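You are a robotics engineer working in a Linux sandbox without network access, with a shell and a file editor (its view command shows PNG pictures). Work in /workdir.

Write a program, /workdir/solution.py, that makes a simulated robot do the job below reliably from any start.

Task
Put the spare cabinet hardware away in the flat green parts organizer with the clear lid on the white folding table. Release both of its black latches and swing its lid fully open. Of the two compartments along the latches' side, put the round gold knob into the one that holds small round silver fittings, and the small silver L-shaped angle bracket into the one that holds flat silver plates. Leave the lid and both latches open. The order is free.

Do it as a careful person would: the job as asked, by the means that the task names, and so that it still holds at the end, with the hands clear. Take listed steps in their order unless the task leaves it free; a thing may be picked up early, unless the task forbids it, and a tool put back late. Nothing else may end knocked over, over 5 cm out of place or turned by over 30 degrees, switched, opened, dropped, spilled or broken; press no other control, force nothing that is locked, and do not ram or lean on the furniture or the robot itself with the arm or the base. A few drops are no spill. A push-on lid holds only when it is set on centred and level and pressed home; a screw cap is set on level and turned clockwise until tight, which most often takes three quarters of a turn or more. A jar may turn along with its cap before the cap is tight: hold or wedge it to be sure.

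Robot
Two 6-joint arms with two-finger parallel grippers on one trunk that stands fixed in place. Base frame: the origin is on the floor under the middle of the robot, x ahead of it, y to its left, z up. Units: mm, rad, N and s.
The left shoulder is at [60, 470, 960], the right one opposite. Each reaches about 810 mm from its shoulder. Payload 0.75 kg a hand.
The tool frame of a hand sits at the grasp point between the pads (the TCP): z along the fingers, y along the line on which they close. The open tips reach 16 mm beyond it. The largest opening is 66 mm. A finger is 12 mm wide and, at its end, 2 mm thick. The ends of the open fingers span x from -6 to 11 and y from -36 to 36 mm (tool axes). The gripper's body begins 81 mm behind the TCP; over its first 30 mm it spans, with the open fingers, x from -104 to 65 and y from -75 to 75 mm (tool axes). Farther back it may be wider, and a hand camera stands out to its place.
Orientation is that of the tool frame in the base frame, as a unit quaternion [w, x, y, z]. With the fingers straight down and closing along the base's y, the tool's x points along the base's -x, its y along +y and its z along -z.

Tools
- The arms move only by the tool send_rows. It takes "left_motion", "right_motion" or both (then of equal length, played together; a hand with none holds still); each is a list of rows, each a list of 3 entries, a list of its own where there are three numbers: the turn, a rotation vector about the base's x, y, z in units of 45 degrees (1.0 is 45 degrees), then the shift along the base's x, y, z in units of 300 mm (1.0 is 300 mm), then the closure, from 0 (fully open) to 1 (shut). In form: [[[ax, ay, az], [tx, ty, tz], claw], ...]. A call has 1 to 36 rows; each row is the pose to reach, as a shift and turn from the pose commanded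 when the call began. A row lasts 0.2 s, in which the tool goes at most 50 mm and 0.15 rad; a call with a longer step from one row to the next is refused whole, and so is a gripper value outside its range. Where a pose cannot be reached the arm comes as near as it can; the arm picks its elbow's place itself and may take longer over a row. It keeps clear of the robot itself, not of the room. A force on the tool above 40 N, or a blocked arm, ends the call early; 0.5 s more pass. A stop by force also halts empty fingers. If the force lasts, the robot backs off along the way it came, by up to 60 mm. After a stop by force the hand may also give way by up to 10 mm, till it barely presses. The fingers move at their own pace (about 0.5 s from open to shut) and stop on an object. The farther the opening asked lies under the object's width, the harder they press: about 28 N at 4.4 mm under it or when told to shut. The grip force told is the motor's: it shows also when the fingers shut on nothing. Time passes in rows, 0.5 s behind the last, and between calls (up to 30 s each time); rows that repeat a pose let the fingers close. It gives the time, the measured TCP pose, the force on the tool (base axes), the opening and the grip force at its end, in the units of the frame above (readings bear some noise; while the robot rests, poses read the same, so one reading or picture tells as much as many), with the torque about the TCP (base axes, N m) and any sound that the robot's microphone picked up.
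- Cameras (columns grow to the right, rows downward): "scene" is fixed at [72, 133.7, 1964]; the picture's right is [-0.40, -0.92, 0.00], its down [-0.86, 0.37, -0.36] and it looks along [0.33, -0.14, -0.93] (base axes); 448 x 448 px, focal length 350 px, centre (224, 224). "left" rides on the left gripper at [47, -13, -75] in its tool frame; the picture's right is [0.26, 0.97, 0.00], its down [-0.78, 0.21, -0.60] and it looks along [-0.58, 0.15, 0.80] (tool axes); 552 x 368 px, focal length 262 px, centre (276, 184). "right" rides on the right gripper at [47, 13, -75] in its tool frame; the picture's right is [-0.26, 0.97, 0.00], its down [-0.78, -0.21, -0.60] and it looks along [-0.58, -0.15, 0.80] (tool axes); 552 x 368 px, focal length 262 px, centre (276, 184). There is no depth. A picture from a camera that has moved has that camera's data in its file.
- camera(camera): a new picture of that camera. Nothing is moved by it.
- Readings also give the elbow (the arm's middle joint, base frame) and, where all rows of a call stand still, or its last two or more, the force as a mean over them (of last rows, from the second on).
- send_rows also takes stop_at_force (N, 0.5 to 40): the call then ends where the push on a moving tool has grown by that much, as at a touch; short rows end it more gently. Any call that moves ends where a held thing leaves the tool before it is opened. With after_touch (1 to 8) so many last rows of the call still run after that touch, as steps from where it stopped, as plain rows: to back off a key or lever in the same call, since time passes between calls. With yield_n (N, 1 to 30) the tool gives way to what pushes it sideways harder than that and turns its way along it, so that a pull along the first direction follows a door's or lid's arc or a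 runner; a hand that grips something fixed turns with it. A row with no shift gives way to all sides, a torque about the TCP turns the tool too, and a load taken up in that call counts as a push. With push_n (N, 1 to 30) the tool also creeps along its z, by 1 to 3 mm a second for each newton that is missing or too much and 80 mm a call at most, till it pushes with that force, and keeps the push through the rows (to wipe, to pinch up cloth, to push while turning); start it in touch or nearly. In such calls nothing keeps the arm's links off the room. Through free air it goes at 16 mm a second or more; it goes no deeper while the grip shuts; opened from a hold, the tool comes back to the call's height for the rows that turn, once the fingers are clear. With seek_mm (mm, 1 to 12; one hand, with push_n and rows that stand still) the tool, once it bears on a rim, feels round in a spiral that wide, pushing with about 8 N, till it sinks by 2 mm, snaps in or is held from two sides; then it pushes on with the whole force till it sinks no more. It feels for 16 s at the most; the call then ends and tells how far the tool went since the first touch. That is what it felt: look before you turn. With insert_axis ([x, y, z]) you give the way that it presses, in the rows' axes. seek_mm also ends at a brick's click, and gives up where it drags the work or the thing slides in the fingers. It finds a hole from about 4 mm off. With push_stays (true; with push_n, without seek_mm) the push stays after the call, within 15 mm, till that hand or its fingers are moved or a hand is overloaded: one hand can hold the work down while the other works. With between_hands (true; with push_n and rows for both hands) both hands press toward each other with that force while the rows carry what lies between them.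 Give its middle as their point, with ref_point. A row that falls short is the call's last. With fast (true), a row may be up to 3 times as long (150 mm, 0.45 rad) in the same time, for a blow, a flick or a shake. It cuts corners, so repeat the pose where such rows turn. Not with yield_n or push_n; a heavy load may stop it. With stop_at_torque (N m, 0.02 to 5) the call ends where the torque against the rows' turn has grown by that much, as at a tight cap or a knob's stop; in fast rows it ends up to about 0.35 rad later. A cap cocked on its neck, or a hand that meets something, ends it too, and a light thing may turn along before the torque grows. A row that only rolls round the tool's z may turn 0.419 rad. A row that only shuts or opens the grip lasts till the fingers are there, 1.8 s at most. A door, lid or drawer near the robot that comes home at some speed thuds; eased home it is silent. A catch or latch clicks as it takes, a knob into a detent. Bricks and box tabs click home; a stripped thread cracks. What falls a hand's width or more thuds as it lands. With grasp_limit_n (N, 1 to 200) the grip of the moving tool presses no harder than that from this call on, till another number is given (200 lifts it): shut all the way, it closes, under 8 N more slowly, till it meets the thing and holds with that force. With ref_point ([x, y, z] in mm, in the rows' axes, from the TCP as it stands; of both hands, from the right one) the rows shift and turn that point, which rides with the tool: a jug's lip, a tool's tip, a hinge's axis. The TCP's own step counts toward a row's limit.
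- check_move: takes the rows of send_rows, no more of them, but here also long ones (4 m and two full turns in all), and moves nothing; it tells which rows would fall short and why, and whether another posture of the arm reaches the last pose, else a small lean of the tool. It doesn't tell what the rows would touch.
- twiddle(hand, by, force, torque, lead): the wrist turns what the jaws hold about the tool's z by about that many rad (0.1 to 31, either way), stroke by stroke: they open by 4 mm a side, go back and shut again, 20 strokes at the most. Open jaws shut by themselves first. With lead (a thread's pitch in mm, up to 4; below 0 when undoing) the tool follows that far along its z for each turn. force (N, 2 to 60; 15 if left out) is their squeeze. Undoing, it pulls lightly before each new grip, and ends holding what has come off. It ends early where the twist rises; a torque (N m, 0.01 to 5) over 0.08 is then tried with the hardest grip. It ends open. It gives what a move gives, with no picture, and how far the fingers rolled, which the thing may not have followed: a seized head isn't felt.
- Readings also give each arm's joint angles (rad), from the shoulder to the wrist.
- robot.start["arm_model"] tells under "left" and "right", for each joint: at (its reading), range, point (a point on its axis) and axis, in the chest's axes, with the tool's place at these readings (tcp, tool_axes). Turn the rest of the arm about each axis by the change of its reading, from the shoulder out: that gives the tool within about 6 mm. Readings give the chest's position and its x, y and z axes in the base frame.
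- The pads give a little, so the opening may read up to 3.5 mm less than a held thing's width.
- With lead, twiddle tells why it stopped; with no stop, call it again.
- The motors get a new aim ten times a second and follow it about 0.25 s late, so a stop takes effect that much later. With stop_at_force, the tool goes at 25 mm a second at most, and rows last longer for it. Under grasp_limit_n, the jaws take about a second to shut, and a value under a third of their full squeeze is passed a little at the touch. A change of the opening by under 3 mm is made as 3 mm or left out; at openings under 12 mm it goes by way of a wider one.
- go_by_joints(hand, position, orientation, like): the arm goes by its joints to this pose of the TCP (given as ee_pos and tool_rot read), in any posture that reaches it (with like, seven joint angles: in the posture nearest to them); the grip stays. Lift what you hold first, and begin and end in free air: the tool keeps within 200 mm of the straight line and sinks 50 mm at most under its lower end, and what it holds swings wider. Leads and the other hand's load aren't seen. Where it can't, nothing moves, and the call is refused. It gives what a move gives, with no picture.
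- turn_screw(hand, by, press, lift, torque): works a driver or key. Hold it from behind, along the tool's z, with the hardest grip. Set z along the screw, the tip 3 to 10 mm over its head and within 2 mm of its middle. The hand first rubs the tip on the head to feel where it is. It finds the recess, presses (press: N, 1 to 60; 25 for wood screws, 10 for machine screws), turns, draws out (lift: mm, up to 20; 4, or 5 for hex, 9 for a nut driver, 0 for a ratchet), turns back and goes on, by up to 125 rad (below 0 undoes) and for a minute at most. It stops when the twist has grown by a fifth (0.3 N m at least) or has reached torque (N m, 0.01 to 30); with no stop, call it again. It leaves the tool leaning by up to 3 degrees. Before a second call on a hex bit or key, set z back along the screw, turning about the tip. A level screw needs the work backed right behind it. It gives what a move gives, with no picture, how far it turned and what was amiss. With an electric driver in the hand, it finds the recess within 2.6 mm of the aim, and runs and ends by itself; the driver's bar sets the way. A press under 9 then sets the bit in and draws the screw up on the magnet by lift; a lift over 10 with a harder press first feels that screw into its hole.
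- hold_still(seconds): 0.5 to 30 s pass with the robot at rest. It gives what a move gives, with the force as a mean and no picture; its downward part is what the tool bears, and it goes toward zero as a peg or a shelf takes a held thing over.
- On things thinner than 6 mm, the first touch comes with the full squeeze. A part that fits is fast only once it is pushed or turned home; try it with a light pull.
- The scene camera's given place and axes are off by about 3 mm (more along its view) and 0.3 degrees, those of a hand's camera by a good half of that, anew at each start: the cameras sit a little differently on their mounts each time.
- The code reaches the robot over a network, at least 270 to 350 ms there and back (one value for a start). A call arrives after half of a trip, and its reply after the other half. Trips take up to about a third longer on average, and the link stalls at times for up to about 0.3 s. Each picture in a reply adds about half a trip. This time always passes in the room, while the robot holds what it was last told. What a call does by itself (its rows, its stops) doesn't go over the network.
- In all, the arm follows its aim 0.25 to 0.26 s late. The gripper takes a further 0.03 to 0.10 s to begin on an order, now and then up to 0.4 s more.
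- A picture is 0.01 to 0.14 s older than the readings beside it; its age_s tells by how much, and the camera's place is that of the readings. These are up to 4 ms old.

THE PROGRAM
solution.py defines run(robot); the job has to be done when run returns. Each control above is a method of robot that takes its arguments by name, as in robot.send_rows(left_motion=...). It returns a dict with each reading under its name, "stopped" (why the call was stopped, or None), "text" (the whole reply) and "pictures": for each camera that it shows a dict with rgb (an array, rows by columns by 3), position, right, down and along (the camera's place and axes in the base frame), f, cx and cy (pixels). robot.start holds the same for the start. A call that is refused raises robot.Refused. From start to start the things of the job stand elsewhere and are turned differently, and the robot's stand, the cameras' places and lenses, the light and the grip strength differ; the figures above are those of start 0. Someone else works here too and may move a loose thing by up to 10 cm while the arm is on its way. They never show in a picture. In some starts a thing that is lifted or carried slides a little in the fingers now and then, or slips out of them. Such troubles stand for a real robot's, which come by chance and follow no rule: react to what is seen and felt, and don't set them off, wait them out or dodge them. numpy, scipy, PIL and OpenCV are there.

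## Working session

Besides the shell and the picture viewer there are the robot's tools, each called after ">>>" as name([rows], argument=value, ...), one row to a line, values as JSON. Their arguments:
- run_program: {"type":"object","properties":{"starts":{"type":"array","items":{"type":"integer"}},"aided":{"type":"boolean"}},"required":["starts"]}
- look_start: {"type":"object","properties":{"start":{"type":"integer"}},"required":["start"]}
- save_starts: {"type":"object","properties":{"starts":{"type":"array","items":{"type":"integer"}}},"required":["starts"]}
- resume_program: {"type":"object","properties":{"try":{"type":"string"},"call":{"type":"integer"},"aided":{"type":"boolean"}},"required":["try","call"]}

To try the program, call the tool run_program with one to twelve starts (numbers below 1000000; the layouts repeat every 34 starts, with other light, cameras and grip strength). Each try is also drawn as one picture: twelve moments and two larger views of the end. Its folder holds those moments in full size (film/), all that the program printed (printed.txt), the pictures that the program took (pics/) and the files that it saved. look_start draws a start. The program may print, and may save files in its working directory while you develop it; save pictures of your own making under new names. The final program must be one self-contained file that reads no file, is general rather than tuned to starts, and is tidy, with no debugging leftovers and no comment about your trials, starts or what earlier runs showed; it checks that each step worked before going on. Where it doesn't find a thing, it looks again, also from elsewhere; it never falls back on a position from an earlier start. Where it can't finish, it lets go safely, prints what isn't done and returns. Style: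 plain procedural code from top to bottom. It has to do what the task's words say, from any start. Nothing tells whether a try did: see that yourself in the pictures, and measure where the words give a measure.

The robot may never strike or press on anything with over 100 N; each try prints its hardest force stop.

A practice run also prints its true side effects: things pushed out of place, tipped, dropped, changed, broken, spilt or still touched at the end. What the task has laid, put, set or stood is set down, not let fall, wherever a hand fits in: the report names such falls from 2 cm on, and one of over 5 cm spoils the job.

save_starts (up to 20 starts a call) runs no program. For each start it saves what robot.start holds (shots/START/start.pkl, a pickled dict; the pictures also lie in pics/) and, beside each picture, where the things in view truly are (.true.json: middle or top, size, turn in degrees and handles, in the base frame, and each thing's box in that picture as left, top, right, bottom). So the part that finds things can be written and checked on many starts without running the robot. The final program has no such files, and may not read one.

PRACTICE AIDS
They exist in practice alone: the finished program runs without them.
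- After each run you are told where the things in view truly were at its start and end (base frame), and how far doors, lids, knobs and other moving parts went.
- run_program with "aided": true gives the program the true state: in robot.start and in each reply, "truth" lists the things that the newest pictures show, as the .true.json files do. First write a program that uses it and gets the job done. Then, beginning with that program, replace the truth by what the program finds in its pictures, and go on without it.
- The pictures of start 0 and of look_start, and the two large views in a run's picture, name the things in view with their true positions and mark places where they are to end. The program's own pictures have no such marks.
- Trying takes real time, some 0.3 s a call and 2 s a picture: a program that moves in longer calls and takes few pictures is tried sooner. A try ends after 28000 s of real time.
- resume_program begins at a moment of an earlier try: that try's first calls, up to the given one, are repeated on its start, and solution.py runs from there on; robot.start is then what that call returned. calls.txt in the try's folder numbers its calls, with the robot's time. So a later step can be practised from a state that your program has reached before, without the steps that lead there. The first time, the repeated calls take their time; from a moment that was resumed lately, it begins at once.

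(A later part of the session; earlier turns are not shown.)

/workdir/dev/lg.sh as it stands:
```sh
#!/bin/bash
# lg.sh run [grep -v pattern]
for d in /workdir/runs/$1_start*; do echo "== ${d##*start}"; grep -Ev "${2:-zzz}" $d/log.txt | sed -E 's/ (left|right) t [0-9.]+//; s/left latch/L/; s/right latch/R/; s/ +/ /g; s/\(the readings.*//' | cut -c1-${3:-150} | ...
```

```bash
cd /workdir; cat src/5_look.py src/7_lid.py src/x_aid.py
```

```text
def plan_view(hand, target, distance, near, toward=-Z, extra=None):
    """Joint angles, close to `near`, from which the hand's camera sees a point above its fingers."""
    place, axes = mount(hand)
    ray = axes @ unit([0, -0.36, 1])
    R = attitudes(80, 10, 18)
    sight = apply(R, ray)
    q = solve(hand, target - distance * sight - apply(R, place), R)
    cost = np.degrees(np.arccos(np.clip(sight @ toward, -1, 1))) ** 2 / 40 + 12 * norm(q - near) + strain(q)
    if extra is not None:
        cost = cost + extra(R)
    cost[np.isnan(cost)] = np.inf
    line = target - np.linspace(45, distance, 12)[:, None] * sight[:, None]
    k = first_that(cost, lambda i: (room_gap(hand, q[i], 66, all_boxes()) > 28)
                   & (arm_gap(hand, q[i], 66, other_arm(hand)) > 40) & (box_gap(line[i], all_boxes()).min(1) > 8))
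    return None if k is None else q[k]


def park(hand):
    """Take the arm out of the scene camera's way."""
    if norm(joints(hand) - PARKED[hand]) > 0.15:
        travel(hand, PARKED[hand])


def shift_organizer(x, y, yaw):
    now.origin, now.axes = now.origin + [x, y, 0], turn(Z, yaw) @ now.axes


def organizer_motions(pivot):
    return np.array([[0, 0, 0, *X], [0, 0, 0, *Y], [*Z, *np.cross(Z, pivot - now.origin)]])


def fit_from_above(view, doubt):
    """Edge support, origin and axes of the organizer in a scene picture; its pose is known to `doubt` mm."""
    spread, pivot = doubt * np.array([1, 1, 0.005]), at(0, 0, RIM)
    motions = np.vstack([spread[:, None] * organizer_motions(pivot), [0, 0, 0, *(4 * unit(pivot - view.eye))]])
    shares, quality = align(view, organizer_model(), pivot, motions)
    note('above', quality, shares)
    x, y, yaw = shares[:3] * spread
    return quality, now.origin + [x, y, 0], turn(Z, yaw) @ now.axes


def adopt(fits, least):
    """Take the best of some fits as the organizer's pose, if it is good enough."""
    quality, origin, axes = max(fits, key=lambda fit: fit[0])
    if quality > least:
        now.origin, now.axes = origin, axes
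    return quality > least


def sight_from_above(view, doubt, least):
    """Correct the organizer's pose by a scene picture, searching wider while the fit is poor."""
    fits = []
    for spread in (doubt, 20, 45):
        fits.append(fit_from_above(view, spread))
        if fits[-1][0] > 0.7:
            break
    return adopt(fits, least)


def sight(hand, doubt, models=None):
    """Correct the arm's error, and the organizer's pose, by the hand's camera. Returns the view, or None."""
    picture = now.robot.camera(camera=hand)["pictures"][hand]
    (p, R), (shifted, turned) = pose(hand), true_pose(hand, joints(hand) + 1e-4 * np.eye(6))
    arm = np.array([.004, .004, .004, .012, .012, .012, 1.5, 1.5, 1.5])
    if not now.calibrated[hand]:
        arm = np.array([.01, .01, .01, .04, .04, .04, 6, 6, 4])
    spread = np.concatenate([arm, doubt * np.array([1, 1, 0.005])])
    motions = np.vstack([np.hstack([rotvec(turned @ R.T), shifted - p]) / -1e-4, -np.eye(6)[3:], organizer_motions(p)])
    view = view_of(hand, picture)
    fits = [align(view, model, p, spread[:, None] * motions) for model in models or [organizer_model()]]
    shares, quality = max(fits, key=lambda fit: fit[1])
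    note('sight', hand, [f[1] for f in fits], shares)
    if quality < 0.54:
        return None
    change = shares * spread
    now.bias[hand], now.offset[hand] = now.bias[hand] + change[:6], now.offset[hand] + change[6:9]
    now.calibrated[hand] = True
    shift_organizer(*change[9:])
    return view_of(hand, picture)


def latch_angle(view, side, expected):
    """How far a latch is open, by its edges and by whether its hook still covers the shut lid."""
    hook = at(*grid(np.arange(146, 153.0), side * LATCH_V + np.arange(-15, 16.0), [LID_TOP + 2]))
    hook = hook[in_sight(view, hook)]
    if len(hook) < 30:
        return None
    angles, values = np.arange(60, -1, -5.0), []
    if lid_is_shut():
        lid_like = view.light + 5 * cv2.GaussianBlur(view.green, (0, 0), 1)
        lid = np.median(sample(lid_like, project(view, hook - 16 * now.axes[:, 0])))
        covered = np.mean(sample(lid_like, project(view, hook)) < lid - 0.38) > 0.55
        angles = angles[(angles <= 10) == covered]
    case = [(CASE, shape) for shape in case_boxes() + lid_boxes(now.lid)[:1]]
    shifts = at(*grid(np.arange(-2, 2.1, 0.8), np.arange(-3, 3.1, 0.75), [0])) - now.origin
    for angle in angles:
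        marks = outline(view, [(BLACK, shape) for shape in latch_boxes(side, angle)] + case)
        marks = SimpleNamespace(**{name: value[marks.kind == BLACK] for name, value in vars(marks).items()})
        values.append(support(view, marks, marks.points + shifts[:, None]).max() if len(marks.kind) > 8 else -1)
    note('angles', side, np.round(values, 2).tolist())
    return angles[np.argmax(values - 0.005 * np.abs(angles - expected))]


def off_organizer(points):
    return box_gap(points * [1, 1, 0] + [0, 0, 900], case_boxes()) > 5


def find_organizer(view):
    """Find the shut organizer anywhere in a scene picture."""
    spot, area = locate([view], ORGANIZER, lambda points: points[..., 0] > 0, 12, 1)
    fits = [supposing(lambda: fit_from_above(view, 10), origin=origin, axes=axes, lid=0)
            for origin, axes in (frame_of(spot), frame_of(spot + [0, 0, 0, np.pi]))]
    note('organizer', area, [f[0] for f in fits])
    return area > 15000 and adopt(fits, 0.5)


def track(doubt):
    """Find the organizer again from above, after it may have moved by `doubt` mm."""
    for hand in HANDS:
        park(hand)
    for _ in range(2):
        view = look("scene")
        if sight_from_above(view, doubt, 0.48):
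            return view
        if find_organizer(view):
            now.lid = now.lid if lid_angle(view, np.arange(3.0)) is None else 0
            return view
    raise Trouble("the organizer isn't found")


def survey(view, beside):
    """Find the table's near edge and the tall things on it."""
    x, y = np.meshgrid(np.arange(150, 450, 2.0), np.arange(-400, 400, 5.0))
    points = np.stack([x, y, 0 * x + TABLE], -1)
    seen = in_sight(view, points)
    white = (sample(tint(view, "white"), project(view, points)) * seen).sum(0) / (seen.sum(0) + 1)
    now.edge = x[0, np.argmax(white > 0.5 * np.median(white[-40:]))]
    spot, area = locate([view], DRIVER, off_organizer, 12, 3)
    now.driver = spot if area > 1000 else None
    spot, area = locate([view, beside], CUP, off_organizer, 3, 3)
    now.cup = spot if area > 2500 else None


# ---------------------------------------------------------------- the lid

TAB_PINCH, FULLY_OPEN, OPEN_ENOUGH = np.array([166.0, 0, 961]), 105, 98


def on_lid(points, angles):
    """Where points (..., 3) of the shut lid are at each of the angles, as (..., angle, 3)."""
    return np.stack([origin + points @ axes.T for origin, axes in map(lid_frame, angles)], -2)


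def lid_angle(view, angles):
    """The angle at which a picture shows the lid's tab; None if it shows it at none of them."""
    values, shifts = [], now.axes[:, 1] * np.arange(-8, 8.1, 2)[:, None, None]
    for angle in angles:
        marks = outline(view, [(TAB, lid_boxes(angle)[1])])
        values.append(support(view, marks, marks.points + shifts, 0.8).max() if len(marks.kind) > 25 else 0)
    k = np.argmax(values - 0.005 * np.abs(angles - now.lid))
    note('lid angle', angles[k], values[k], angles[np.argmax(values)], max(values))
    return angles[k] if values[k] > 0.55 else None


def see_lid(doubt):
    """Measure the lid's angle, from above or else with a hand's camera."""
    angles = np.arange(max(now.lid - doubt, 0), min(now.lid + doubt, FULLY_OPEN + 3), 0.5)
    angle = lid_angle(track(10), angles)
    target = on_lid(TAB_PINCH, [now.lid])[0]
    hand = min(HANDS, key=lambda hand: (not now.calibrated[hand], norm(target - SHOULDER[hand])))
    for distance in (280, 380, 200):
        if angle is None:
            goal = plan_view(hand, target, distance, joints(hand), unit(target - SHOULDER[hand] - 400 * Z))
            if goal is not None:
                travel(hand, goal, 0)
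                angle = lid_angle(look(hand), angles)
    return angle


def plan_lift(hand):
    """A way to pinch the lid's tab across its width, which nearly fills the open hand, and raise it.

    The hand comes down rolled: one finger passes the tab's end wide and moves up to it, then the other one follows.
    """
    tilt, lead, sense, steps = grid(np.arange(10, 65, 6), [-1, 1], [-1, 1], [0, 1, 2])
    out, across = now.axes[:, 0], now.axes[:, 1]
    level = tool_axes(np.arctan2(sense * across[1], sense * across[0]), np.radians(sense * tilt))
    aside, back = lead[:, None] * across, -level[:, :, 2]
    rolled = turn(np.cross(back, aside), np.radians(15)) @ level
    R = np.stack([rolled] * 4 + [level] * 8, 1)
    angles = np.linspace(0, [20, 28, 36], 6).T
    tab = np.array([on_lid(TAB_PINCH, row) for row in angles])[steps]
    wide, high = np.array([[7, 7, 7, -2, -2], [60, 14, -7, -7, -9]])[:, :, None]
    finger = tab[:, :1] + (30 + wide) * aside[:, None] + high * back[:, None] + 1.5 * out
    way_in = finger - 33 * (lead * sense)[:, None, None] * R[:, :5, :, 1] - apply(R[:, :5], TIP)
    p = tab - 10 * back[:, None] - apply(level, TIP)[:, None]
    p = np.concatenate([way_in, p, p[:, -1:] + 18 * back[:, None] + 22 * unit(tab[:, -1:] - at(*LID_HINGE))], 1)
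    q = solve(hand, p, R)
    cost = 0.008 * (tilt - 24) ** 2 + strain(q).max(1) + 4 * (2 - steps) + np.abs(q[:, 0, 5] - joints(hand)[5])
    cost += 20 * np.maximum(apply(rolled, mount(hand)[1][:, 2])[:, 2] + 0.5, 0)
    k = np.flatnonzero(continuous(q))
    gap = np.minimum(room_gap(hand, q[k], 66, neighbour_boxes(45), FINGERS).min(1) - 8,
                     room_gap(hand, q[k, :6], 66, case_boxes() + lid_boxes(0), FINGERS).min(1) - 6)
    if not np.any(gap > 0):
        return None
    cost[k] += np.where(gap > 0, np.maximum(12 - gap, 0), np.inf)
    k = k[np.argmin(cost[k])]
    return plan_of(hand, cost[k], p[k], R[k], last=angles[steps[k], -1], tilt=tilt[k], roll=lead[k])


def lift(plan):
    """Pinch the tab, raise it and let it go."""
    hand = plan.hand
    travel(hand, path_of(plan)[0], 0)
    if sight(hand, 6) is None:
        return
    follow(hand, path_of(plan)[1:2])
    sight(hand, 2)
    path, held = path_of(plan), True
    for q in path[1:6]:
        if held:
            follow(hand, q[None])
            settle(hand, q, 2.5)
            p, R = true_pose(hand, q)
            held = (p - pose(hand)[0]) @ R[:, 2] < 6
            tell(hand, 'to tab')
    spy(hand)
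    if held:
        grip(hand, 0, grasp_limit_n=16)
        held = 44 < width(hand) < 62
        tell(hand, 'pinch')
    if held:
        follow(hand, path[6:-1])
        tell(hand, 'raised')
        now.lid = plan.last if width(hand) > 30 else now.lid
    grip(hand, 66, grasp_limit_n=200)
    if held:
        follow(hand, path[-1:])
    else:
        reach(hand, pose(hand)[0] - 50 * pose(hand)[1][:, 2])
    spy(hand)


def plan_swing(hand, last=FULLY_OPEN):
    """A way to push the partly open lid on to an angle, from inside with the shut fingertips."""
    angles = np.linspace(min(now.lid, 80) - 9, last, 9)
    R = attitudes(105, 15, 6)
    k, u, v, share = grid(range(len(R)), [70, 120], [-85, 0, 85], [0, 0.5, 1])
    keep = tilt_of(R)[k] > 40
    k, u, v, share = k[keep], u[keep], v[keep], share[keep]
    R = turn(-now.axes[:, 1], np.radians(share[:, None] * (angles - last))) @ R[k, None]
    into = (R[..., 2] * np.array([lid_frame(angle)[1][:, 2] for angle in angles])).sum(-1)
    keep = into.min(1) > -0.05
    R, u, v = R[keep], u[keep], v[keep]
    tips = on_lid(np.stack([u, v, 0 * u + 950], -1), angles)
    tips = np.concatenate([tips[:, :1] - 60 * R[:, :1, :, 2], tips], 1)
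    R = np.concatenate([R[:, :1], R], 1)
    p = tips - apply(R, TIP)
    q = solve(hand, p, R)
    cost = 0.2 * (120 - u) + 0.05 * np.abs(v) + strain(q).max(1) + 3 * norm(np.diff(q, axis=1)).sum(1)
    cost += 4 * norm(q[:, 0] - PARKED[hand]) + 0.1 * np.maximum(150 - (tips - 215 * R[..., 2])[..., 0].min(1), 0)
    cost[~continuous(q)] = np.inf

    def clear(i):
        gap = room_gap(hand, q[i], 0, neighbour_boxes(45) + organizer_boxes()[:-2]).min(1) - 20
        gap = np.minimum(gap, room_gap(hand, q[i, :2], 0, lid_boxes(now.lid)).min(1) - 20)
        for step, angle in enumerate(angles):
            gap = np.minimum(gap, room_gap(hand, q[i, step + 1], 0, lid_boxes(angle), FINGERS) - 10)
        return gap > 0

    k = first_that(cost, clear, most=1200)
    return None if k is None else plan_of(hand, cost[k], p[k], R[k], last=last, u=u[k], v=v[k])


def swing(plan):
    """Push the lid over, and come back the same way."""
    hand, path = plan.hand, path_of(plan)
    travel(hand, path[0], 1)
    if follow(hand, path[1:]):
        settle(hand, path[-1], 4)
    p, R = pose(hand)
    tip = (p + R @ TIP - at(*LID_HINGE)) @ now.axes
    now.lid = np.clip(np.degrees(np.arctan2(tip[2], tip[0])), now.lid, FULLY_OPEN)
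    tell(hand, 'swung %.1f' % np.degrees(np.arctan2(tip[2], tip[0])))
    spy('scene')
    anchor(hand)
    follow(hand, path[np.nanargmin(norm(path - joints(hand)))::-1])


def open_lid():
    """Raise the lid by its tab and push it over, until it is seen to be fully open."""
    last, swings = FULLY_OPEN - 0.5, 0
    for _ in range(9):
        shut = lid_is_shut()
        plan = best_of(plan_lift(hand) if shut else plan_swing(hand, last) for hand in HANDS)
        if plan is None:
            make_room()
            continue
        note('lift' if shut else 'swing', plan.hand, plan.cost, *[(k, getattr(plan, k)) for k in ('tilt', 'roll', 'last', 'u', 'v') if hasattr(plan, k)])
        take_turn(plan.hand)
        if shut:
            lift(plan)
        else:
            swing(plan)
            swings += 1
        angle = see_lid(45)
        now.lid = min(now.lid if angle is None else angle, FULLY_OPEN)
        if now.lid >= max(FULLY_OPEN - 1 - 2 * swings, OPEN_ENOUGH):
            return
        if lid_is_shut():
            make_room()
        elif not shut:
            last = min(last + min(FULLY_OPEN - now.lid, 4), FULLY_OPEN + 5)
    raise Trouble("the lid doesn't open")

# ======== dev helpers
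import pickle, time
from PIL import Image
np.set_printoptions(precision=1, suppress=True, linewidth=170)
def truth(r,name):
    t=r.get('truth') or []
    if isinstance(t,dict): t=t['things']
    for x in t:
        if x['name']==name: return x
def parts(r):
    return [(x['name'][10:],x.get('now')) if 'now' in x else (x['centre'][:2],x['yaw']) for x in r['truth'] if x['name'].startswith('organizer ') or x['name']=='parts organizer']
def true_org(r):
    l=truth(r,'organizer lid'); a=np.array(l['axis']); u=unit([-a[1],a[0],0])
    o=np.array(l['pivot'])+161*u; o[2]=0
    return o,np.column_stack([u,np.cross(Z,u),Z])
def snap(c,name):
    r=dict(now.robot.camera(camera=c))
    r['state']={k:v for k,v in now.reading.items() if k not in('pictures','text','truth')}
    pickle.dump(r,open(name+'.pkl','wb')); Image.fromarray(r['pictures'][c]['rgb']).save(name+'.png')
    return r
import builtins
LOG=[]
def print(*a):
    LOG.append(1)
    with open('log.txt','a') as f: builtins.print(*a,file=f)
def say(*a): print(*a); builtins.print(*a)
def begin(robot):
    now.robot, now.reading = robot, robot.start
    now.offset={h:np.zeros(3) for h in HANDS}; now.bias={h:np.zeros(6) for h in HANDS}
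    now.aim={h:joints(h) for h in HANDS}; now.claw={h:0. for h in HANDS}; now.adrift={h:False for h in HANDS}; now.edge=260; now.loaded={h:False for h in HANDS}; now.calibrated={h:False for h in HANDS}; now.latch={-1:0.,1:0.}; now.lid=0.; now.cup=now.driver=None
def tell(h,tag=''):
    p,R=pose(h); t=now.reading['text']
    print(tag,h,'t',now.reading['t'],'tip',now.axes.T@(p+R@TIP-now.origin),'F',now.reading[h+'_force'],'w',width(h),now.reading['stopped'] or '', '' if t.startswith('t:') else t.split('t: ')[0], [l for l in t.split('\n') if 'sound' in l] or '')
def note(*a): print('   ',*[('%.2f'%x if isinstance(x,(float,np.floating)) else np.round(np.array(x,float),2).tolist() if isinstance(x,list) else x) for x in a])
def spy(c='left'):
    if 'truth' not in now.robot.start: return
    r=now.robot.camera(camera=c); out=[]
    for x in r['truth']:
        if x['name'].startswith('organizer ') and 'now' in x: out.append('%s %.0f'%(x['name'][10:],x['now']))
    if truth(r,'organizer lid'):
        o,A=true_org(r); out+=['moved',(o-now.true0[0])@now.true0[1][:,:2],'%.1f'%np.degrees(rotvec(A@now.true0[1].T)[2])]
    print('      TRUE',*out)
def start_up(robot):
    begin(robot)
    if 'truth' in robot.start: now.true0=true_org(robot.start)
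    V={c:view_of(c,p) for c,p in robot.start['pictures'].items()}
    find_organizer(V['scene']); survey(V['scene'],V['left'])

def dump_latch(view,side,hand):
    if 'truth' not in now.robot.start: return
    r=now.robot.camera(camera=hand); x=truth(r,'organizer %s latch'%('right' if side>0 else 'left'))
    if x: pickle.dump(dict(view={k:(v.astype('float16') if getattr(v,'size',0)>99 else v) for k,v in vars(view).items()},origin=now.origin,axes=now.axes,side=side,angle=x['now'],latch=dict(now.latch)),open('latch%03d.pkl'%len(LOG),'wb'))

def dump(name,**more):
    pack=lambda v:SimpleNamespace(**{k:(x.astype('float16') if getattr(x,'size',0)>999 else x) for k,x in vars(v).items()})
    st={k:v for k,v in vars(now).items() if k not in('robot','table_views','reading','last_pic')}
    st['reading']={k:v for k,v in now.reading.items() if k not in('pictures','truth')}
    st['table_views']={h:[pack(v) for v in vs] for h,vs in now.table_views.items()}
    pickle.dump(dict(state=st,**{k:pack(v) if hasattr(v,'light') else v for k,v in more.items()}),open('%s%03d.pkl'%(name,len(LOG)),'wb'))

def dump_spot(view,thing,radius):
    if 'truth' not in now.robot.start or thing.name!='bracket': return
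    x=truth(now.last_pic,'angle bracket')
    pickle.dump(dict(view={k:(v.astype('float16') if getattr(v,'size',0)>999 else v) for k,v in vars(view).items()},origin=now.origin,axes=now.axes,edge=now.edge,spot=thing.spot,levels=thing.levels,radius=radius,true=x),open('spot%03d.pkl'%len(LOG),'wb'))

def dev_trace():
    import traceback; print(traceback.format_exc()[-700:])
```

```bash
cd /workdir; cat src/8_carry.py src/9b_main.py
```

```text
# ---------------------------------------------------------------- the knob and the bracket

def loose_things():
    """The two things to put away: their looks, their bounds, and where and how they are pinched."""
    knob = SimpleNamespace(name="knob", shape=KNOB, turns=1, low=[-13, -13, 0], high=[13, 13, 27],
                           grip=[0, 0, 23], ways=24, width=31, opening=56, rest=6, side=1)
    bracket = SimpleNamespace(name="bracket", shape=BRACKET, turns=12, low=[-20, -15, 0], high=[20, 15, 40],
                              grip=[-19, 0, 27], ways=2, width=2, opening=28, rest=12, side=-1)
    for thing in (knob, bracket):
        thing.spot, thing.levels, thing.seen_elsewhere = None, [TABLE], False
    return [knob, bracket]


def thing_box(thing):
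    return box(thing.spot[:3], turn(Z, thing.spot[3]), thing.low, thing.high)


def other_things(thing):
    return [thing_box(other) for other in now.things if other is not thing and other.spot is not None]


def standing(thing, spot):
    """The thing as it would be at another spot."""
    return SimpleNamespace(**{**vars(thing), "spot": spot})


def corners_of(thing):
    return placed(block(thing.low, thing.high), thing.spot)


def spot_in(view, thing, radius):
    """Look for a thing in a picture, within a radius of where it was. Returns whether it is found."""
    def on(level):
        def allowed(points):
            near = norm(points[..., :2] - (now.origin if thing.spot is None else thing.spot)[:2]) < radius
            return near & (points[..., 0] > now.edge - 15) & (off_organizer(points) == (level == TABLE))

        return locate([view], thing.shape, allowed, thing.turns, 8, level)

    spot, area = max(map(on, thing.levels), key=lambda found: found[1])
    note('spot', thing.name, spot, area)
    dump_spot(view, thing, radius)
    if area > 170:
        thing.spot = spot if thing.turns > 1 or thing.spot is None else np.append(spot[:3], thing.spot[3])
        thing.levels = [spot[2]]
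    return area > 170


def peer(thing, place, distance, radius):
    """Look for a thing with a hand's camera from above a place. Returns whether it is found."""
    hand = "left" if place[1] > -60 else "right"
    take_turn(hand)
    goal = plan_view(hand, place, distance, joints(hand))
    if goal is None:
        return False
    travel(hand, goal, 0)
    return spot_in(look(hand), thing, radius)


def find(thing, view):
    """Find a thing in a scene picture, or else by sweeping the table with the hands' cameras."""
    if spot_in(view, thing, 350 if thing.spot is None else 130):
        return
    places = [] if thing.spot is None else [thing.spot[:3]] * 2
    places += [np.array([now.edge + x, y, TABLE]) for y in (200, 380, 20, -160, -340, -520) for x in (70, 230)]
    for k, place in enumerate(places):
        if peer(thing, place, 230 + 60 * (k % 2), 2000):
            return
    raise Trouble(f"the {thing.name} isn't found")


def plan_grasp(hand, thing, tilt, others):
    """A way to come down on a thing with the fingers leaning by `tilt` about the line on which they close."""
    heading, lean = grid(np.arange(thing.ways) * 2 * np.pi / thing.ways, [0, -12, 12])
    R = tool_axes(thing.spot[3] + heading, np.radians(tilt)) @ turn(X, np.radians(lean))
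    back, tall, up = -R[:, :, 2], obstacles(thing.spot[2]), (105 if thing.spot[2] == FLOOR else 55) * Z
    if box_gap(np.linspace(corners_of(thing), corners_of(thing) + up, 6)[1:], tall).min() < 3:
        return None
    p = placed(thing.grip, thing.spot) + np.stack([50 * back + up - 30 * Z, 40 * back, 0 * back, 0 * back + up], 1)
    q = solve(hand, p, R[:, None])
    cost = strain(q).max(1) + np.abs(q[:, 0, 5]) + 3 * np.abs(q[:, 0, 3]) + 8 * np.maximum(q[:, 0, 4] - 1.7, 0)
    k = np.flatnonzero(continuous(q))
    gap = np.minimum(room_gap(hand, q[k], thing.opening, tall + others).min(1) - 4,
                     room_gap(hand, q[k], thing.opening, neighbour_boxes(35) + organizer_boxes(), FINGERS).min(1) - 6)
    if not np.any(gap > 0):
        return None
    cost[k] += np.where(gap > 0, np.maximum(14 - gap, 0), np.inf) + 0.7 * np.abs(lean[k])
    k = k[np.argmin(cost[k])]
    return SimpleNamespace(cost=cost[k], hand=hand, p=p[k], R=R[k])


def plan_release(grasp, thing, goal, others):
    """A way to set a grasped thing down upright on one of a goal's places."""
    hand, boxes = grasp.hand, obstacles(goal.level) + others
    corners = corners_of(thing) - thing.spot[:3]
    k, yaw = grid(range(len(goal.places)), np.radians(np.arange(0, 360, 15)))
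    spin, places = turn(Z, yaw), goal.places[k]
    R = spin @ grasp.R
    back = np.array([45, 20, 0])[:, None] * (Z - R[:, None, :, 2])
    p = (places + apply(spin, placed(thing.grip, thing.spot) - thing.spot[:3]))[:, None] + back
    q = solve(hand, p, R[:, None])
    cost = goal.dislike[k] + strain(q).max(1) + np.abs(q[:, 0, 5]) + 3 * np.abs(q[:, 0, 3])
    cost[~continuous(q)] = np.inf
    held = (places[:, None] + corners @ inverse(spin))[:, None] + back[:, :, None]

    def clear(i):
        return ((room_gap(hand, q[i], thing.width + 14, boxes).min(1) > 7) & (box_gap(held[i], boxes).min((1, 2)) > 9)
                & (room_gap(hand, q[i], thing.width + 14, neighbour_boxes(35) + organizer_boxes(), FINGERS).min(1) > 7))

    k = first_that(cost, clear)
    return None if k is None else plan_of(hand, cost[k], p[k], R[k], spot=np.array([*places[k, :2], goal.level, thing.spot[3] + yaw[k]]))


def plan_carry(thing, goal, others):
    """The cheapest pair of a grasp and a release."""
    best = None
    for tilt in sorted(range(-48, 49, 8), key=abs):
        for hand in HANDS:
            cost = 0.012 * tilt ** 2
            grasp = plan_grasp(hand, thing, tilt, others) if best is None or cost < best.cost else None
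            release = grasp and plan_release(grasp, thing, goal, others)
            if release:
                cost += grasp.cost + release.cost
                best = best_of([best, SimpleNamespace(cost=cost, hand=hand, grasp=grasp, release=release, tilt=tilt)])
    return best


def compartment(thing):
    """The goal of setting a thing into its compartment."""
    u, v, drop = grid([-24, 0, 24], [-14, 0, 14], [0, 10, 24])
    return SimpleNamespace(places=at(74.5 + u, 57 * thing.side + v, FLOOR + thing.rest + drop), level=FLOOR,
                           dislike=0.2 * np.hypot(u, v) + 0.05 * drop ** 2 + 0.03 * np.abs(u * v))


def in_compartment(thing):
    return np.all(np.abs((thing.spot[:3] - at(74.5, 57 * thing.side, FLOOR)) @ now.axes) < [74, 56, 1])


def lid_top():
    """The goal of setting a thing on the shut lid, where both hands get at it."""
    places = at(*grid(np.arange(-120, 101, 30), np.arange(-84, 85, 28), [LID_TOP]))
    dislike = np.max([norm(places - SHOULDER[hand]) for hand in HANDS], 0) / 3
    return SimpleNamespace(places=places, level=LID_TOP, dislike=dislike - dislike.min())


def table_place(place):
    return SimpleNamespace(places=place[None], level=TABLE, dislike=np.zeros(1))


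def pick(thing, grasp):
    """Close in on a thing by the hand's camera, pinch it and lift it. Returns whether it is in the hand."""
    hand, planned = grasp.hand, thing.spot

    def path():
        spin = turn(Z, thing.spot[3] - planned[3])
        return solve(hand, (grasp.p - planned[:3]) @ spin.T + thing.spot[:3], spin @ grasp.R, 1)

    travel(hand, path()[0], 1 - thing.opening / 66)
    if not spot_in(look(hand), thing, 110) and not thing.seen_elsewhere:
        find(thing, track(4))
        thing.seen_elsewhere = peer(thing, thing.spot[:3], 230, 30) or norm(thing.spot[:3] - planned[:3]) < 14
        return False
    for step in (1, 2):
        if norm(thing.spot[:3] - planned[:3]) > 14 or np.cos(thing.spot[3] - planned[3]) < 0.93 or np.isnan(path()).any():
            return False
        if step == 2:
            settle(hand, path()[1])
        follow(hand, np.linspace(joints(hand), path()[step], 3)[1:])
        settle(hand, path()[step], 2.5)
        if step == 1:
            spot_in(look(hand), thing, 25)
    tell(hand, 'at thing')
    grip(hand, 0)
    tell(hand, 'gripped')
    now.loaded[hand], thing.seen_elsewhere, thing.taken_from = thing, False, path()[3]
    if holds(hand):
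        follow(hand, path()[3:])
    if holds(hand):
        return True
    note('NOT HELD', bool(now.loaded[hand]))
    lost(thing, hand)
    grip(hand, thing.opening)
    rise(hand, grasp.p[3, 2] + 10 - pose(hand)[0][2])
    find(thing, track(4))
    return False


def holds(hand):
    """Whether a hand still has its load: empty fingers shut all the way."""
    return bool(now.loaded[hand]) and width(hand) > 0.4


def lost(thing, hand):
    """A thing has left the hand: it lies somewhere below."""
    thing.spot = np.array([*pose(hand)[0][:2], TABLE, thing.spot[3]])
    thing.levels, now.loaded[hand] = [TABLE, LID_TOP if lid_is_shut() else FLOOR], None
    note('LOST', thing.name, pose(hand)[0])


def put(thing, release):
    """Take the held thing to its place and let go of it there. Returns whether it is seen to lie there."""
    hand, done = release.hand, 0
    travel(hand, path_of(release)[0])
    if holds(hand) and release.spot[2] > TABLE:
        sight(hand, 2)
    path = path_of(release)
    while holds(hand) and done < len(path):
        if follow(hand, path[done, None]):
            settle(hand, path[done], 2.5)
        done += 1
    arrived, now.loaded[hand] = holds(hand), None
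    tell(hand, 'put')
    if arrived:
        grip(hand, max(thing.width, width(hand)) + 14)
        thing.spot, thing.levels = release.spot, [release.spot[2]]
    else:
        lost(thing, hand)
    anchor(hand)
    if done > 1:
        follow(hand, path[done - 2::-1])
    spy(hand)
    if not arrived:
        find(thing, track(4))
    elif not spot_in(look(hand), thing, 50) and not spot_in(track(4), thing, 50):
        print(f"The {thing.name} isn't seen where it was set down.")
    return arrived


def carry(thing, goal_of):
    """Take a thing to a goal. Returns False if no hand can."""
    for _ in range(8):
        plan = plan_carry(thing, goal_of(), other_things(thing))
        if plan is None:
            return False
        note('carry', thing.name, plan.hand, plan.cost, plan.tilt, plan.release.spot)
        take_turn(plan.hand)
        if pick(thing, plan.grasp) and put(thing, plan.release):
            return True
    raise Trouble(f"the {thing.name} can't be picked up")


# ---------------------------------------------------------------- the job

def seen_floor(view, side):
    """Points just over a front compartment's floor that a picture shows past the walls."""
    points = at(*grid(np.arange(20, 131, 2.0), side * np.arange(16, 99, 2.0), [FLOOR + 8]))
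    rim = (on_level(view, project(view, points), RIM) - at(74.5, 57 * side, RIM)) @ now.axes
    return points[in_sight(view, points) & np.all(np.abs(rim[:, :2]) < [71, 54], -1)]


def tell_compartments(view):
    """The plates cover much more of their compartment's floor with silver than the round fittings do."""
    silver = {}
    for side in (-1, 1):
        shine = sample(view.light - 3 * view.green, project(view, seen_floor(view, side)))
        silver[side] = np.percentile(shine, 78) - np.percentile(shine, 45) if len(shine) > 300 else 0
    knob, bracket = now.things
    bracket.side = max(silver, key=silver.get)
    knob.side = -bracket.side
    note('silver', silver[-1], silver[1])


def put_away(thing):
    for _ in range(4):
        carried = carry(thing, lambda: compartment(thing))
        if in_compartment(thing):
            now.things = [other for other in now.things if other is not thing]
            return
        if not carried:
            back_off(thing)
    raise Trouble(f"no hand can bring the {thing.name} to its compartment")


def check_latches():
    """Push open again any latch that a hand or a thing has brushed."""
    view = track(4)
    for side in now.latch:
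        angle = latch_angle(view, side, now.latch[side])
        note('check latch', side, angle)
        if angle is not None and angle < 45:
            now.latch[side] = angle
    for side in now.latch:
        plan = best_of(plan_spread(hand, side) for hand in HANDS) if now.latch[side] < 45 else None
        if plan is not None:
            take_turn(plan.hand)
            see_latch(plan, side, 50)
        if now.latch[side] < 45:
            open_latch(side)


def out_of_place():
    shift, yaw = offset_to(*(now.home or (now.origin, now.axes)))
    return bool(norm(shift) > 43 or abs(yaw) > 25)


def set_back():
    """Slide the organizer back toward where it stood, if it has got too far from there."""
    def costs():
        yield from standing_costs()
        shift, yaw = offset_to(*now.home)
        yield 10 * max(norm(shift) - 34, 0) + 10 * max(abs(yaw) - 20, 0)

    for tolerance in (9, 5):
        if now.home is not None:
            track(6)
            note('home', offset_to(*now.home)[0] @ now.axes, offset_to(*now.home)[1])
        if not out_of_place():
            return
        slide(*best_pose(costs), tolerance)


def check_lid():
    """Sliding the organizer may have let its lid sink back."""
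    angle = see_lid(12) or see_lid(FULLY_OPEN)
    now.lid = now.lid if angle is None else min(angle, FULLY_OPEN)
    if now.lid < OPEN_ENOUGH:
        raise Trouble("the lid hasn't stayed open")


def get_bearings():
    """Find the organizer and what stands round it, and keep its pose as its home."""
    view = look("scene")
    if not find_organizer(view):
        for hand in HANDS:
            follow(hand, PARKED[hand][None])
        raise Trouble("the organizer isn't found")
    survey(view, now.beside)
    now.home = now.origin, now.axes


def do_job():
    """Do whatever is left of the job."""
    if now.home is None:
        get_bearings()
    if len(now.things) == 2:
        tell_compartments(track(4))
    if lid_is_shut() and min(now.latch.values()) < 30:
        make_room()
        for side in (1, -1):
            if now.latch[side] < 30:
                open_latch(side)
    if now.lid < OPEN_ENOUGH:
        make_room()
        open_lid()
    view = track(4)
    if len(now.things) == 2:
        tell_compartments(view)
    for thing in now.things:
        find(thing, view)
    for thing in sorted(now.things, key=lambda thing: delivery_cost(thing, other_things(thing), {})):
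        put_away(thing)
    check_latches()
    set_back()
    check_lid()
    track(4)


def let_go(hand):
    """Set down whatever a hand holds, if it can where it took it; open the fingers and lift them clear."""
    thing = now.loaded[hand]
    if thing:
        with suppress(Trouble):
            travel(hand, thing.taken_from)
        nudge(hand, (TABLE - pose(hand)[0][2]) * Z, stop_at_force=15)
        lost(thing, hand)
    nudge(hand, rows=3, claw=max(1 - (width(hand) + 16) / 66, 0))
    rise(hand, max(1040 - pose(hand)[0][2], 0))


def left_undone():
    left = [f"the {thing.name} isn't put away" for thing in now.things]
    left += ["a latch isn't open" for angle in now.latch.values() if angle < 35]
    left += ["the lid isn't fully open"] * bool(now.lid < OPEN_ENOUGH)
    return left + ["the organizer isn't back in its place"] * out_of_place()


def set_up(robot):
    now.robot, now.reading = robot, robot.start
    now.offset, now.bias = ({hand: np.zeros(size) for hand in HANDS} for size in (3, 6))
    now.adrift, now.calibrated, now.loaded = (dict.fromkeys(HANDS, value) for value in (False, False, None))
    now.aim, now.claw = {hand: joints(hand) for hand in HANDS}, dict.fromkeys(HANDS, 0.0)
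    now.latch, now.lid, now.things, now.table_views = {-1: 0.0, 1: 0.0}, 0.0, loose_things(), {}
    now.origin, now.axes, now.home, now.firmness = 0 * Z, np.eye(3), None, 1.0
    now.beside = view_of("left", robot.start["pictures"]["left"])


def run(robot):
    set_up(robot)
    dev_start(robot)
    for step in [do_job] * 4 + [set_back] * 2:
        try:
            step()
            break
        except (Trouble, ValueError, robot.Refused) as trouble:
            say(f"Setback: {trouble}.")
            dev_trace()
            for hand in HANDS:
                with suppress(robot.Refused):
                    let_go(hand)
    for what in left_undone():
        say(f"Not done: {what}.")
    dev_end()
```

```bash
cd /workdir; cat src/9a_room.py; cat dev/lg2.sh
```

```text
# ---------------------------------------------------------------- making room

GYRATION = 125.0
OPEN = dict(lid=FULLY_OPEN, latch={-1: 60, 1: 60})


def offset_to(origin, axes):
    """Shift, and turn in degrees, from the organizer's pose to another one."""
    return origin - now.origin, np.degrees(rotvec(axes @ now.axes.T)[2])


def shifted_by(shift, spin):
    """The organizer's pose after a shift and a turn in rad."""
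    return dict(origin=now.origin + shift, axes=turn(Z, spin) @ now.axes)


def case_gap():
    """Clearance between the case, with its latches, and the tall things."""
    case = at(*grid(np.arange(-166, 175, 17), np.arange(-121, 122, 22), [900, 960]))
    latches = at(*grid([174 + 0.55 * max(now.latch.values())], np.arange(-85, 86, 17), [945]))
    return box_gap(np.vstack([case, latches]), neighbour_boxes()[1:]).min()


def lid_gap(angle):
    lid = np.stack(grid(np.arange(-160, 170, 12), np.arange(-120, 121, 12), [LID_TOP]), -1)
    return box_gap(on_lid(lid, [angle]), neighbour_boxes()[1:]).min()


def gap_after(shift, spin):
    return supposing(lambda: min(case_gap(), lid_gap(now.lid)), **shifted_by(shift, spin))


def next_leg(shift, yaw):
    """The first leg of a slide: where the straight way is tight, the turn is made at a place with more room."""
    goal = np.array([shift[0], shift[1], GYRATION * np.radians(yaw)])
    need = min(gap_after(shift, np.radians(yaw)), 8 if lid_is_shut() else 20) - 2
    places = [distance * turn(Z, heading) @ X for distance, heading in zip(*grid([25, 45, 65, 85], np.arange(12) * np.pi / 6))]

    def cost(way):
        legs = list(zip([0 * Z] + way, way))
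        poses = np.concatenate([np.linspace(a, b, int(norm(b - a) / 14) + 2)[1:] for a, b in legs])
        tight = sum(max(need - gap_after(p * [1, 1, 0], p[2] / GYRATION), 0) for p in poses)
        overhang = now.edge + 70 - now.origin[0] - poses[:, 0].min()
        return sum(10 + 0.15 * norm(b - a) for a, b in legs) + 1.5 * tight + 2 * max(overhang, 0)

    ways = [[goal], [goal * Z, goal]] + [[place, place + goal * Z, goal] for place in places]
    leg = min(ways, key=cost)[0]
    leg /= max(1, abs(np.degrees(leg[2] / GYRATION)) / 25, norm(leg[:2]) / 70)
    note('leg', leg @ now.axes)
    return leg * [1, 1, 0], leg[2] / GYRATION


def plan_drag(hand, origin, axes):
    """A point by which a hand can draw the organizer toward a pose.

    Under fingertips on the shut lid it swings round like a trailer. Pinched by a divider, it can also be
    turned with the hand, as far as the grip is firm.
    """
    shut, (shift, yaw) = lid_is_shut(), offset_to(origin, axes)
    if shut:
        u, v, z = grid(np.arange(-125, 126, 25), np.arange(-90, 91, 30), [LID_TOP])
        R = attitudes(40, 10, 8)
        i, k = grid(range(len(u)), range(len(R)))
        R = R[k]
    else:
        u, v, z = np.array([[u, 0, 926] for u in (-90, -65, -35, 35, 75, 115)] + [[-2, v, 926] for v in (-82, -35, 35, 82)]).T
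        i, tilt, sense = grid(range(len(u)), np.radians(np.arange(-40, 41, 10)), [0, np.pi])
        R = tool_axes(rotvec(now.axes)[2] + sense + np.pi / 2 * (v[i] == 0), tilt)
    start = at(u, v, z)
    way, arm = origin + np.stack([u, v, z], -1) @ axes.T - start, start - at(0, 0, z)
    spin = np.cross(arm, way)[:, 2] / (GYRATION ** 2 + norm(arm) ** 2)
    forced = (0 if shut else now.firmness) * (np.radians(yaw) - spin)
    spin, twist = spin + forced, (not shut) * (spin + forced)
    slide = way + arm - apply(turn(Z, spin), arm)
    cost = np.hypot(norm(slide - shift), GYRATION * (spin - np.radians(yaw))) + 0.2 * GYRATION * np.abs(forced)
    cost -= 0.03 * (arm * unit(way + 1e-6)).sum(-1)
    for share in (0.5, 1):
        cost += [1.5 * max(8 - gap_after(share * a, share * b), 0) for a, b in zip(slide, spin)]
    cost[np.minimum(start, start + way)[:, 0] < now.edge + 15] = np.inf
    R = turn(Z, twist[:, None] * [0, 0, 1, 1])[i] @ R[:, None]
    p = on_tip(np.stack([start + 55 * Z, start, start + way, start + way + 55 * Z], 1)[i], R)
    q = solve(hand, p, R)
    cost = cost[i] + 0.004 * tilt_of(R[:, 0]) ** 2 + strain(q).max(1) + np.abs(q[:, 0, 5] - joints(hand)[5])
    cost[~continuous(q)] = np.inf
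    k = first_that(cost, lambda j: (room_gap(hand, q[j], 30, neighbour_boxes()).min(1) > 18)
                   & (room_gap(hand, q[j, :2], 30, organizer_boxes(), FINGERS).min(1) > 10))
    if k is not None:
        return plan_of(hand, cost[k], p[k], R[k], way=p[k, 2] - p[k, 1], twist=twist[i[k]], slide=slide[i[k]], spin=spin[i[k]])


def drag(plan):
    """Press on the lid, or pinch a divider, and move the hand until it has gone the planned way."""
    hand, shut = plan.hand, lid_is_shut()
    options = pressing(9) if shut else {}
    travel(hand, path_of(plan)[0], 1 if shut else 1 - 30 / 66)
    follow(hand, path_of(plan, 4 * Z)[1:2])
    nudge(hand, rows=6, claw=1, **options)
    goal, attitude = pose(hand)[0] + plan.way, turn(Z, plan.twist) @ pose(hand)[1]
    tell(hand, 'drag')
    for _ in range(4):
        way = (goal - pose(hand)[0]) * [1, 1, 0]
        twist = 0 if shut else rotvec(attitude @ pose(hand)[1].T)[2]
        size = norm(way) + GYRATION * abs(twist)
        if size < 3 or width(hand) > 5.5 or not nudge(hand, way, twist * Z, int(size / 8) + 2, **options):
            break
    tell(hand, 'dragged')
    if width(hand) > 5.5:
        now.firmness = 0.3
    if not shut:
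        nudge(hand, rows=2, claw=1 - 30 / 66)
    shift_organizer(*plan.slide[:2], plan.spin)
    rise(hand, 55)
    if not shut:
        sight_from_above(look("scene"), 8, 0.6)


def slide(origin, axes, tolerance=5):
    """Slide the organizer over the table to a pose, in moderate steps."""
    shift, yaw = offset_to(origin, axes)
    for _ in range(5 + int(abs(yaw) / 15 + norm(shift) / 50)):
        note('slide left', shift @ now.axes, yaw)
        if norm(shift) < tolerance and abs(yaw) < tolerance / 2:
            return
        stage = shifted_by(*next_leg(shift, yaw))
        plan = best_of(plan_drag(hand, **stage) for hand in HANDS)
        if plan is None:
            return
        take_turn(plan.hand)
        drag(plan)
        track(8)
        spy('scene')
        shift, yaw = offset_to(origin, axes)


def cost_of(plans):
    plan = best_of(plans)
    return np.inf if plan is None else plan.cost


def standing_costs():
    """Costs of the organizer's pose as such: near the tall things, the table's edge, or far from its home."""
    gap = case_gap()
    yield np.inf if gap < 4 else max(14 - gap, 0)
    gap = lid_gap(FULLY_OPEN)
    yield 1.2 * max(22 - gap, 0) + 6 * max(8 - gap, 0)
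    yield 3 * max(now.edge + 75 - now.origin[0], 0)
    shift, yaw = offset_to(*now.home)
    yield 0.5 * max(norm(shift) - 30, 0) + max(abs(yaw) - 15, 0)


def release_cost(thing, hand):
    """Least cost for a hand of setting a thing into its compartment, wherever it may come from."""
    best = np.inf
    for tilt in (0, 16, -16, 32, -32, 40, -40):
        if 0.012 * tilt ** 2 < best:
            grasp = SimpleNamespace(hand=hand, R=tool_axes(thing.spot[3], np.radians(tilt)))
            best = min(best, 0.012 * tilt ** 2 + cost_of([plan_release(grasp, thing, compartment(thing), [])]))
    return best


def working_costs():
    """Costs of the steps that are left, with the organizer where it stands."""
    yield from standing_costs()
    for side in now.latch:
        if now.latch[side] < 45:
            yield 2 * max(now.edge - 12 - at(130, side * LATCH_V, 0)[0], 0)
            yield cost_of(plan_spread(hand, side) for hand in HANDS)
    if lid_is_shut():
        yield cost_of(plan_lift(hand) for hand in HANDS)
    for thing in now.things:
        yield supposing(lambda: min(release_cost(thing, hand) + 25 * (norm(thing.spot[:3] - SHOULDER[hand]) > 640)
                                    for hand in HANDS), **OPEN)
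    if now.lid < FULLY_OPEN - 3:
        yield supposing(lambda: 0.2 * cost_of(plan_swing(hand) for hand in HANDS), lid=max(now.lid, 20))


def best_pose(costs):
    """The pose near its home at which some costs, and that of sliding the organizer there, are least."""
    def total(origin, axes, bound):
        shift, yaw = offset_to(origin, axes)
        value = 12 * (origin is not now.origin) + 0.12 * norm(shift) + 0.4 * abs(yaw)

        def add_up(value=value):
            for cost in costs():
                value += cost
                if value >= bound:
                    break
            return value

        return value if value >= bound else supposing(add_up, origin=origin, axes=axes)

    best = total(now.origin, now.axes, np.inf), now.origin, now.axes
    rounds = [(grid([0, 22, 38, 56], np.arange(0, 360, 45), [0, -14, 14, -28, 28]), now.home),
              (grid([40, 68], np.arange(0, 360, 45), [-42, 42, -56, 56]), now.home),
              (grid([0, 9], np.arange(0, 360, 60), [0, -6, 6]), None)]
    for moves, centre in rounds:
        origin, axes = centre or best[1:]
        for distance, heading, yaw in sorted(zip(*moves), key=lambda move: abs(move[2])):
            if distance or not heading:
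                trial = origin + distance * turn(Z, np.radians(heading)) @ axes[:, 0], turn(Z, np.radians(yaw)) @ axes
                best = min(best, (total(*trial, best[0]), *trial), key=lambda found: found[0])
    note('best pose', best[0], (best[1] - now.home[0]) @ now.home[1], np.degrees(rotvec(best[2] @ now.home[1].T)[2]))
    return best[1:]


def table_views(hand):
    """Close views of the table on a hand's own side; they are taken once."""
    if hand not in now.table_views:
        now.table_views[hand] = []
        take_turn(hand)
        for x in (120, 250):
            goal = plan_view(hand, np.array([now.edge + x, SHOULDER[hand][1], TABLE]), 380, joints(hand),
                             extra=lambda R: 60 * np.abs(apply(R, mount(hand)[1][:, 0])[:, 0]))
            if goal is not None:
                travel(hand, goal, 0)
                now.table_views[hand].append(look(hand))
    return now.table_views[hand]


def bare_places(views):
    """Places on the table, how far from bare it looks round each, and how far away large unknown things are."""
    x, y = np.meshgrid(np.arange(now.edge - 20, now.edge + 480, 3.0), np.arange(-900, 900, 3.0))
    points = np.stack([x, y, 0 * x + TABLE], -1)
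    known = grown(organizer_boxes() + neighbour_boxes()[1:], 20)
    disc = cv2.getStructuringElement(cv2.MORPH_ELLIPSE, (19, 19))
    marked, large = np.full(x.shape, np.nan), np.zeros(x.shape, np.uint8)
    for view in views:
        pixels = project(view, points)
        seen = in_sight(view, points) & np.isinf(ray_depths(view, pixels.reshape(-1, 2), known).min(-1)).reshape(x.shape)
        light, coloured = sample(view.light, pixels), 1 - sample(tint(view, "white"), pixels)
        rough = np.abs(cv2.GaussianBlur(light, (0, 0), 0.7) - cv2.GaussianBlur(light, (0, 0), 4))
        marked = np.where(seen, np.fmax(marked, np.maximum(coloured, np.clip(rough / 0.06 - 0.5, 0, 1))), marked)
        large |= cv2.morphologyEx(np.uint8(seen & (coloured > 0.9) & (x > now.edge + 30)), cv2.MORPH_OPEN, disc)
    marked = cv2.filter2D(np.nan_to_num(marked, nan=1), -1, disc / disc.sum())
    apart = 3 * cv2.distanceTransform(1 - large, cv2.DIST_L2, 3)
    return points[::5, ::5].reshape(-1, 3), marked[::5, ::5].ravel(), apart[::5, ::5].ravel()


def delivery_cost(thing, others, final):
    """Cost of putting a thing away once the organizer is in its final state, which must leave the thing alone."""
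    def question():
        if thing.spot[2] > TABLE or box_gap(corners_of(thing), case_boxes()).min() < 14:
            return np.inf
        return cost_of([plan_carry(thing, compartment(thing), others)])

    return supposing(question, **final)


def better_place(thing, view, final):
    """A bare place on the table from which a thing can be put away, and what it costs."""
    releases = {hand: supposing(lambda: release_cost(thing, hand), **final) for hand in HANDS}
    hands = [hand for hand in HANDS if releases[hand] < min(releases.values()) + 25]
    places, marked, apart = bare_places([view] + [close for hand in hands for close in table_views(hand)])
    dump('place', view=view, thing=thing, final=final)
    others = other_things(thing)
    room = np.minimum(box_gap(places + 70 * Z, organizer_boxes()), box_gap(places + 20 * Z, others) - 10)
    room = np.minimum(room, supposing(lambda: box_gap(places + 70 * Z, organizer_boxes()), **final))
    over = supposing(lambda: box_gap(places + 220 * Z, organizer_boxes() + neighbour_boxes()[1:]), **final)
    cost = (150 * marked + 0.5 * np.maximum(70 - room, 0) + 0.3 * np.maximum(110 - over, 0) + 0.4 * np.maximum(130 - apart, 0)
            + 0.4 * np.maximum(now.edge + 65 - places[:, 0], 0) + 0.03 * norm(places - thing.spot[:3]))
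    cost[(marked > 0.2) | (room < 40) | (places[:, 0] < now.edge + 35)] = np.inf
    least = cost + np.min([releases[hand] + 0.2 * np.maximum(norm(places - SHOULDER[hand]) - 540, 0) for hand in HANDS], 0)
    best = np.inf, None
    for _ in range(16):
        k = np.argmin(least)
        if least[k] >= best[0]:
            break
        yaws = (0, np.pi / 2)[:min(thing.turns, 2)]
        value = cost[k] + min(delivery_cost(standing(thing, np.append(places[k], yaw)), others, final) for yaw in yaws)
        value += 25 * (plan_carry(thing, table_place(places[k]), others) is None)
        best = min(best, (value, places[k]), key=lambda found: found[0])
        least[norm(places - places[k]) < 40] = np.inf
    note('better place', thing.name, *best)
    return best


def back_off(thing):
    """Slide the organizer away from a thing that it keeps the hands from."""
    def costs():
        yield next(standing_costs())
        yield np.inf if box_gap(corners_of(thing), case_boxes()).min() < 10 else 0
        if lid_is_shut():
            yield 2 * cost_of(plan_grasp(hand, thing, tilt, other_things(thing)) for hand in HANDS for tilt in (0, -16, 16))
        else:
            yield from standing_costs()
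            yield cost_of([plan_carry(thing, compartment(thing), other_things(thing))])

    slide(*best_pose(costs))


def clear_away(thing, final):
    """Move a thing that would be in the organizer's way, or out of reach, to a better place."""
    for _ in range(4):
        cost = delivery_cost(thing, other_things(thing), final)
        note('delivery', thing.name, cost)
        if cost < 50:
            return
        value, place = better_place(thing, track(4), final)
        if value >= cost:
            return
        if not carry(thing, lambda: table_place(place)) and (thing.spot[2] > TABLE or not carry(thing, lid_top)):
            back_off(thing)


def make_room():
    """Bring the organizer, and the things beside it, to where the steps that are left can be done."""
    view = track(8)
    for thing in now.things:
        find(thing, view)
    origin, axes = best_pose(working_costs)
    if lid_is_shut():
        for thing in now.things:
            clear_away(thing, dict(origin=origin, axes=axes, **OPEN))
    slide(origin, axes)
#!/bin/bash
# lg2.sh run [extra grep -v pattern] [chars per start]
cd /workdir; dev/lg.sh $1 "sight|above|angles|^(set|pressed|lean|open) |spot|delivery|silver|organizer |slide left \[0. 0|${2:-zzz}" 130 | sed -E 's/ F \[[^]]*\]//; s/np\.(int|float)64//g; s/ lid -?0 moved//g; s/ moved//g; s/\.00//g; s/ 0\. \]/]/; s/ tip//; s/[(),'"'"']//g' | awk -v n=${3:-3000} 'BEGIN{RS="== "} NR>1{gsub(/\n+/,"; "); gsub(/  +/," "); print "== " substr($0,1,n)}'
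```

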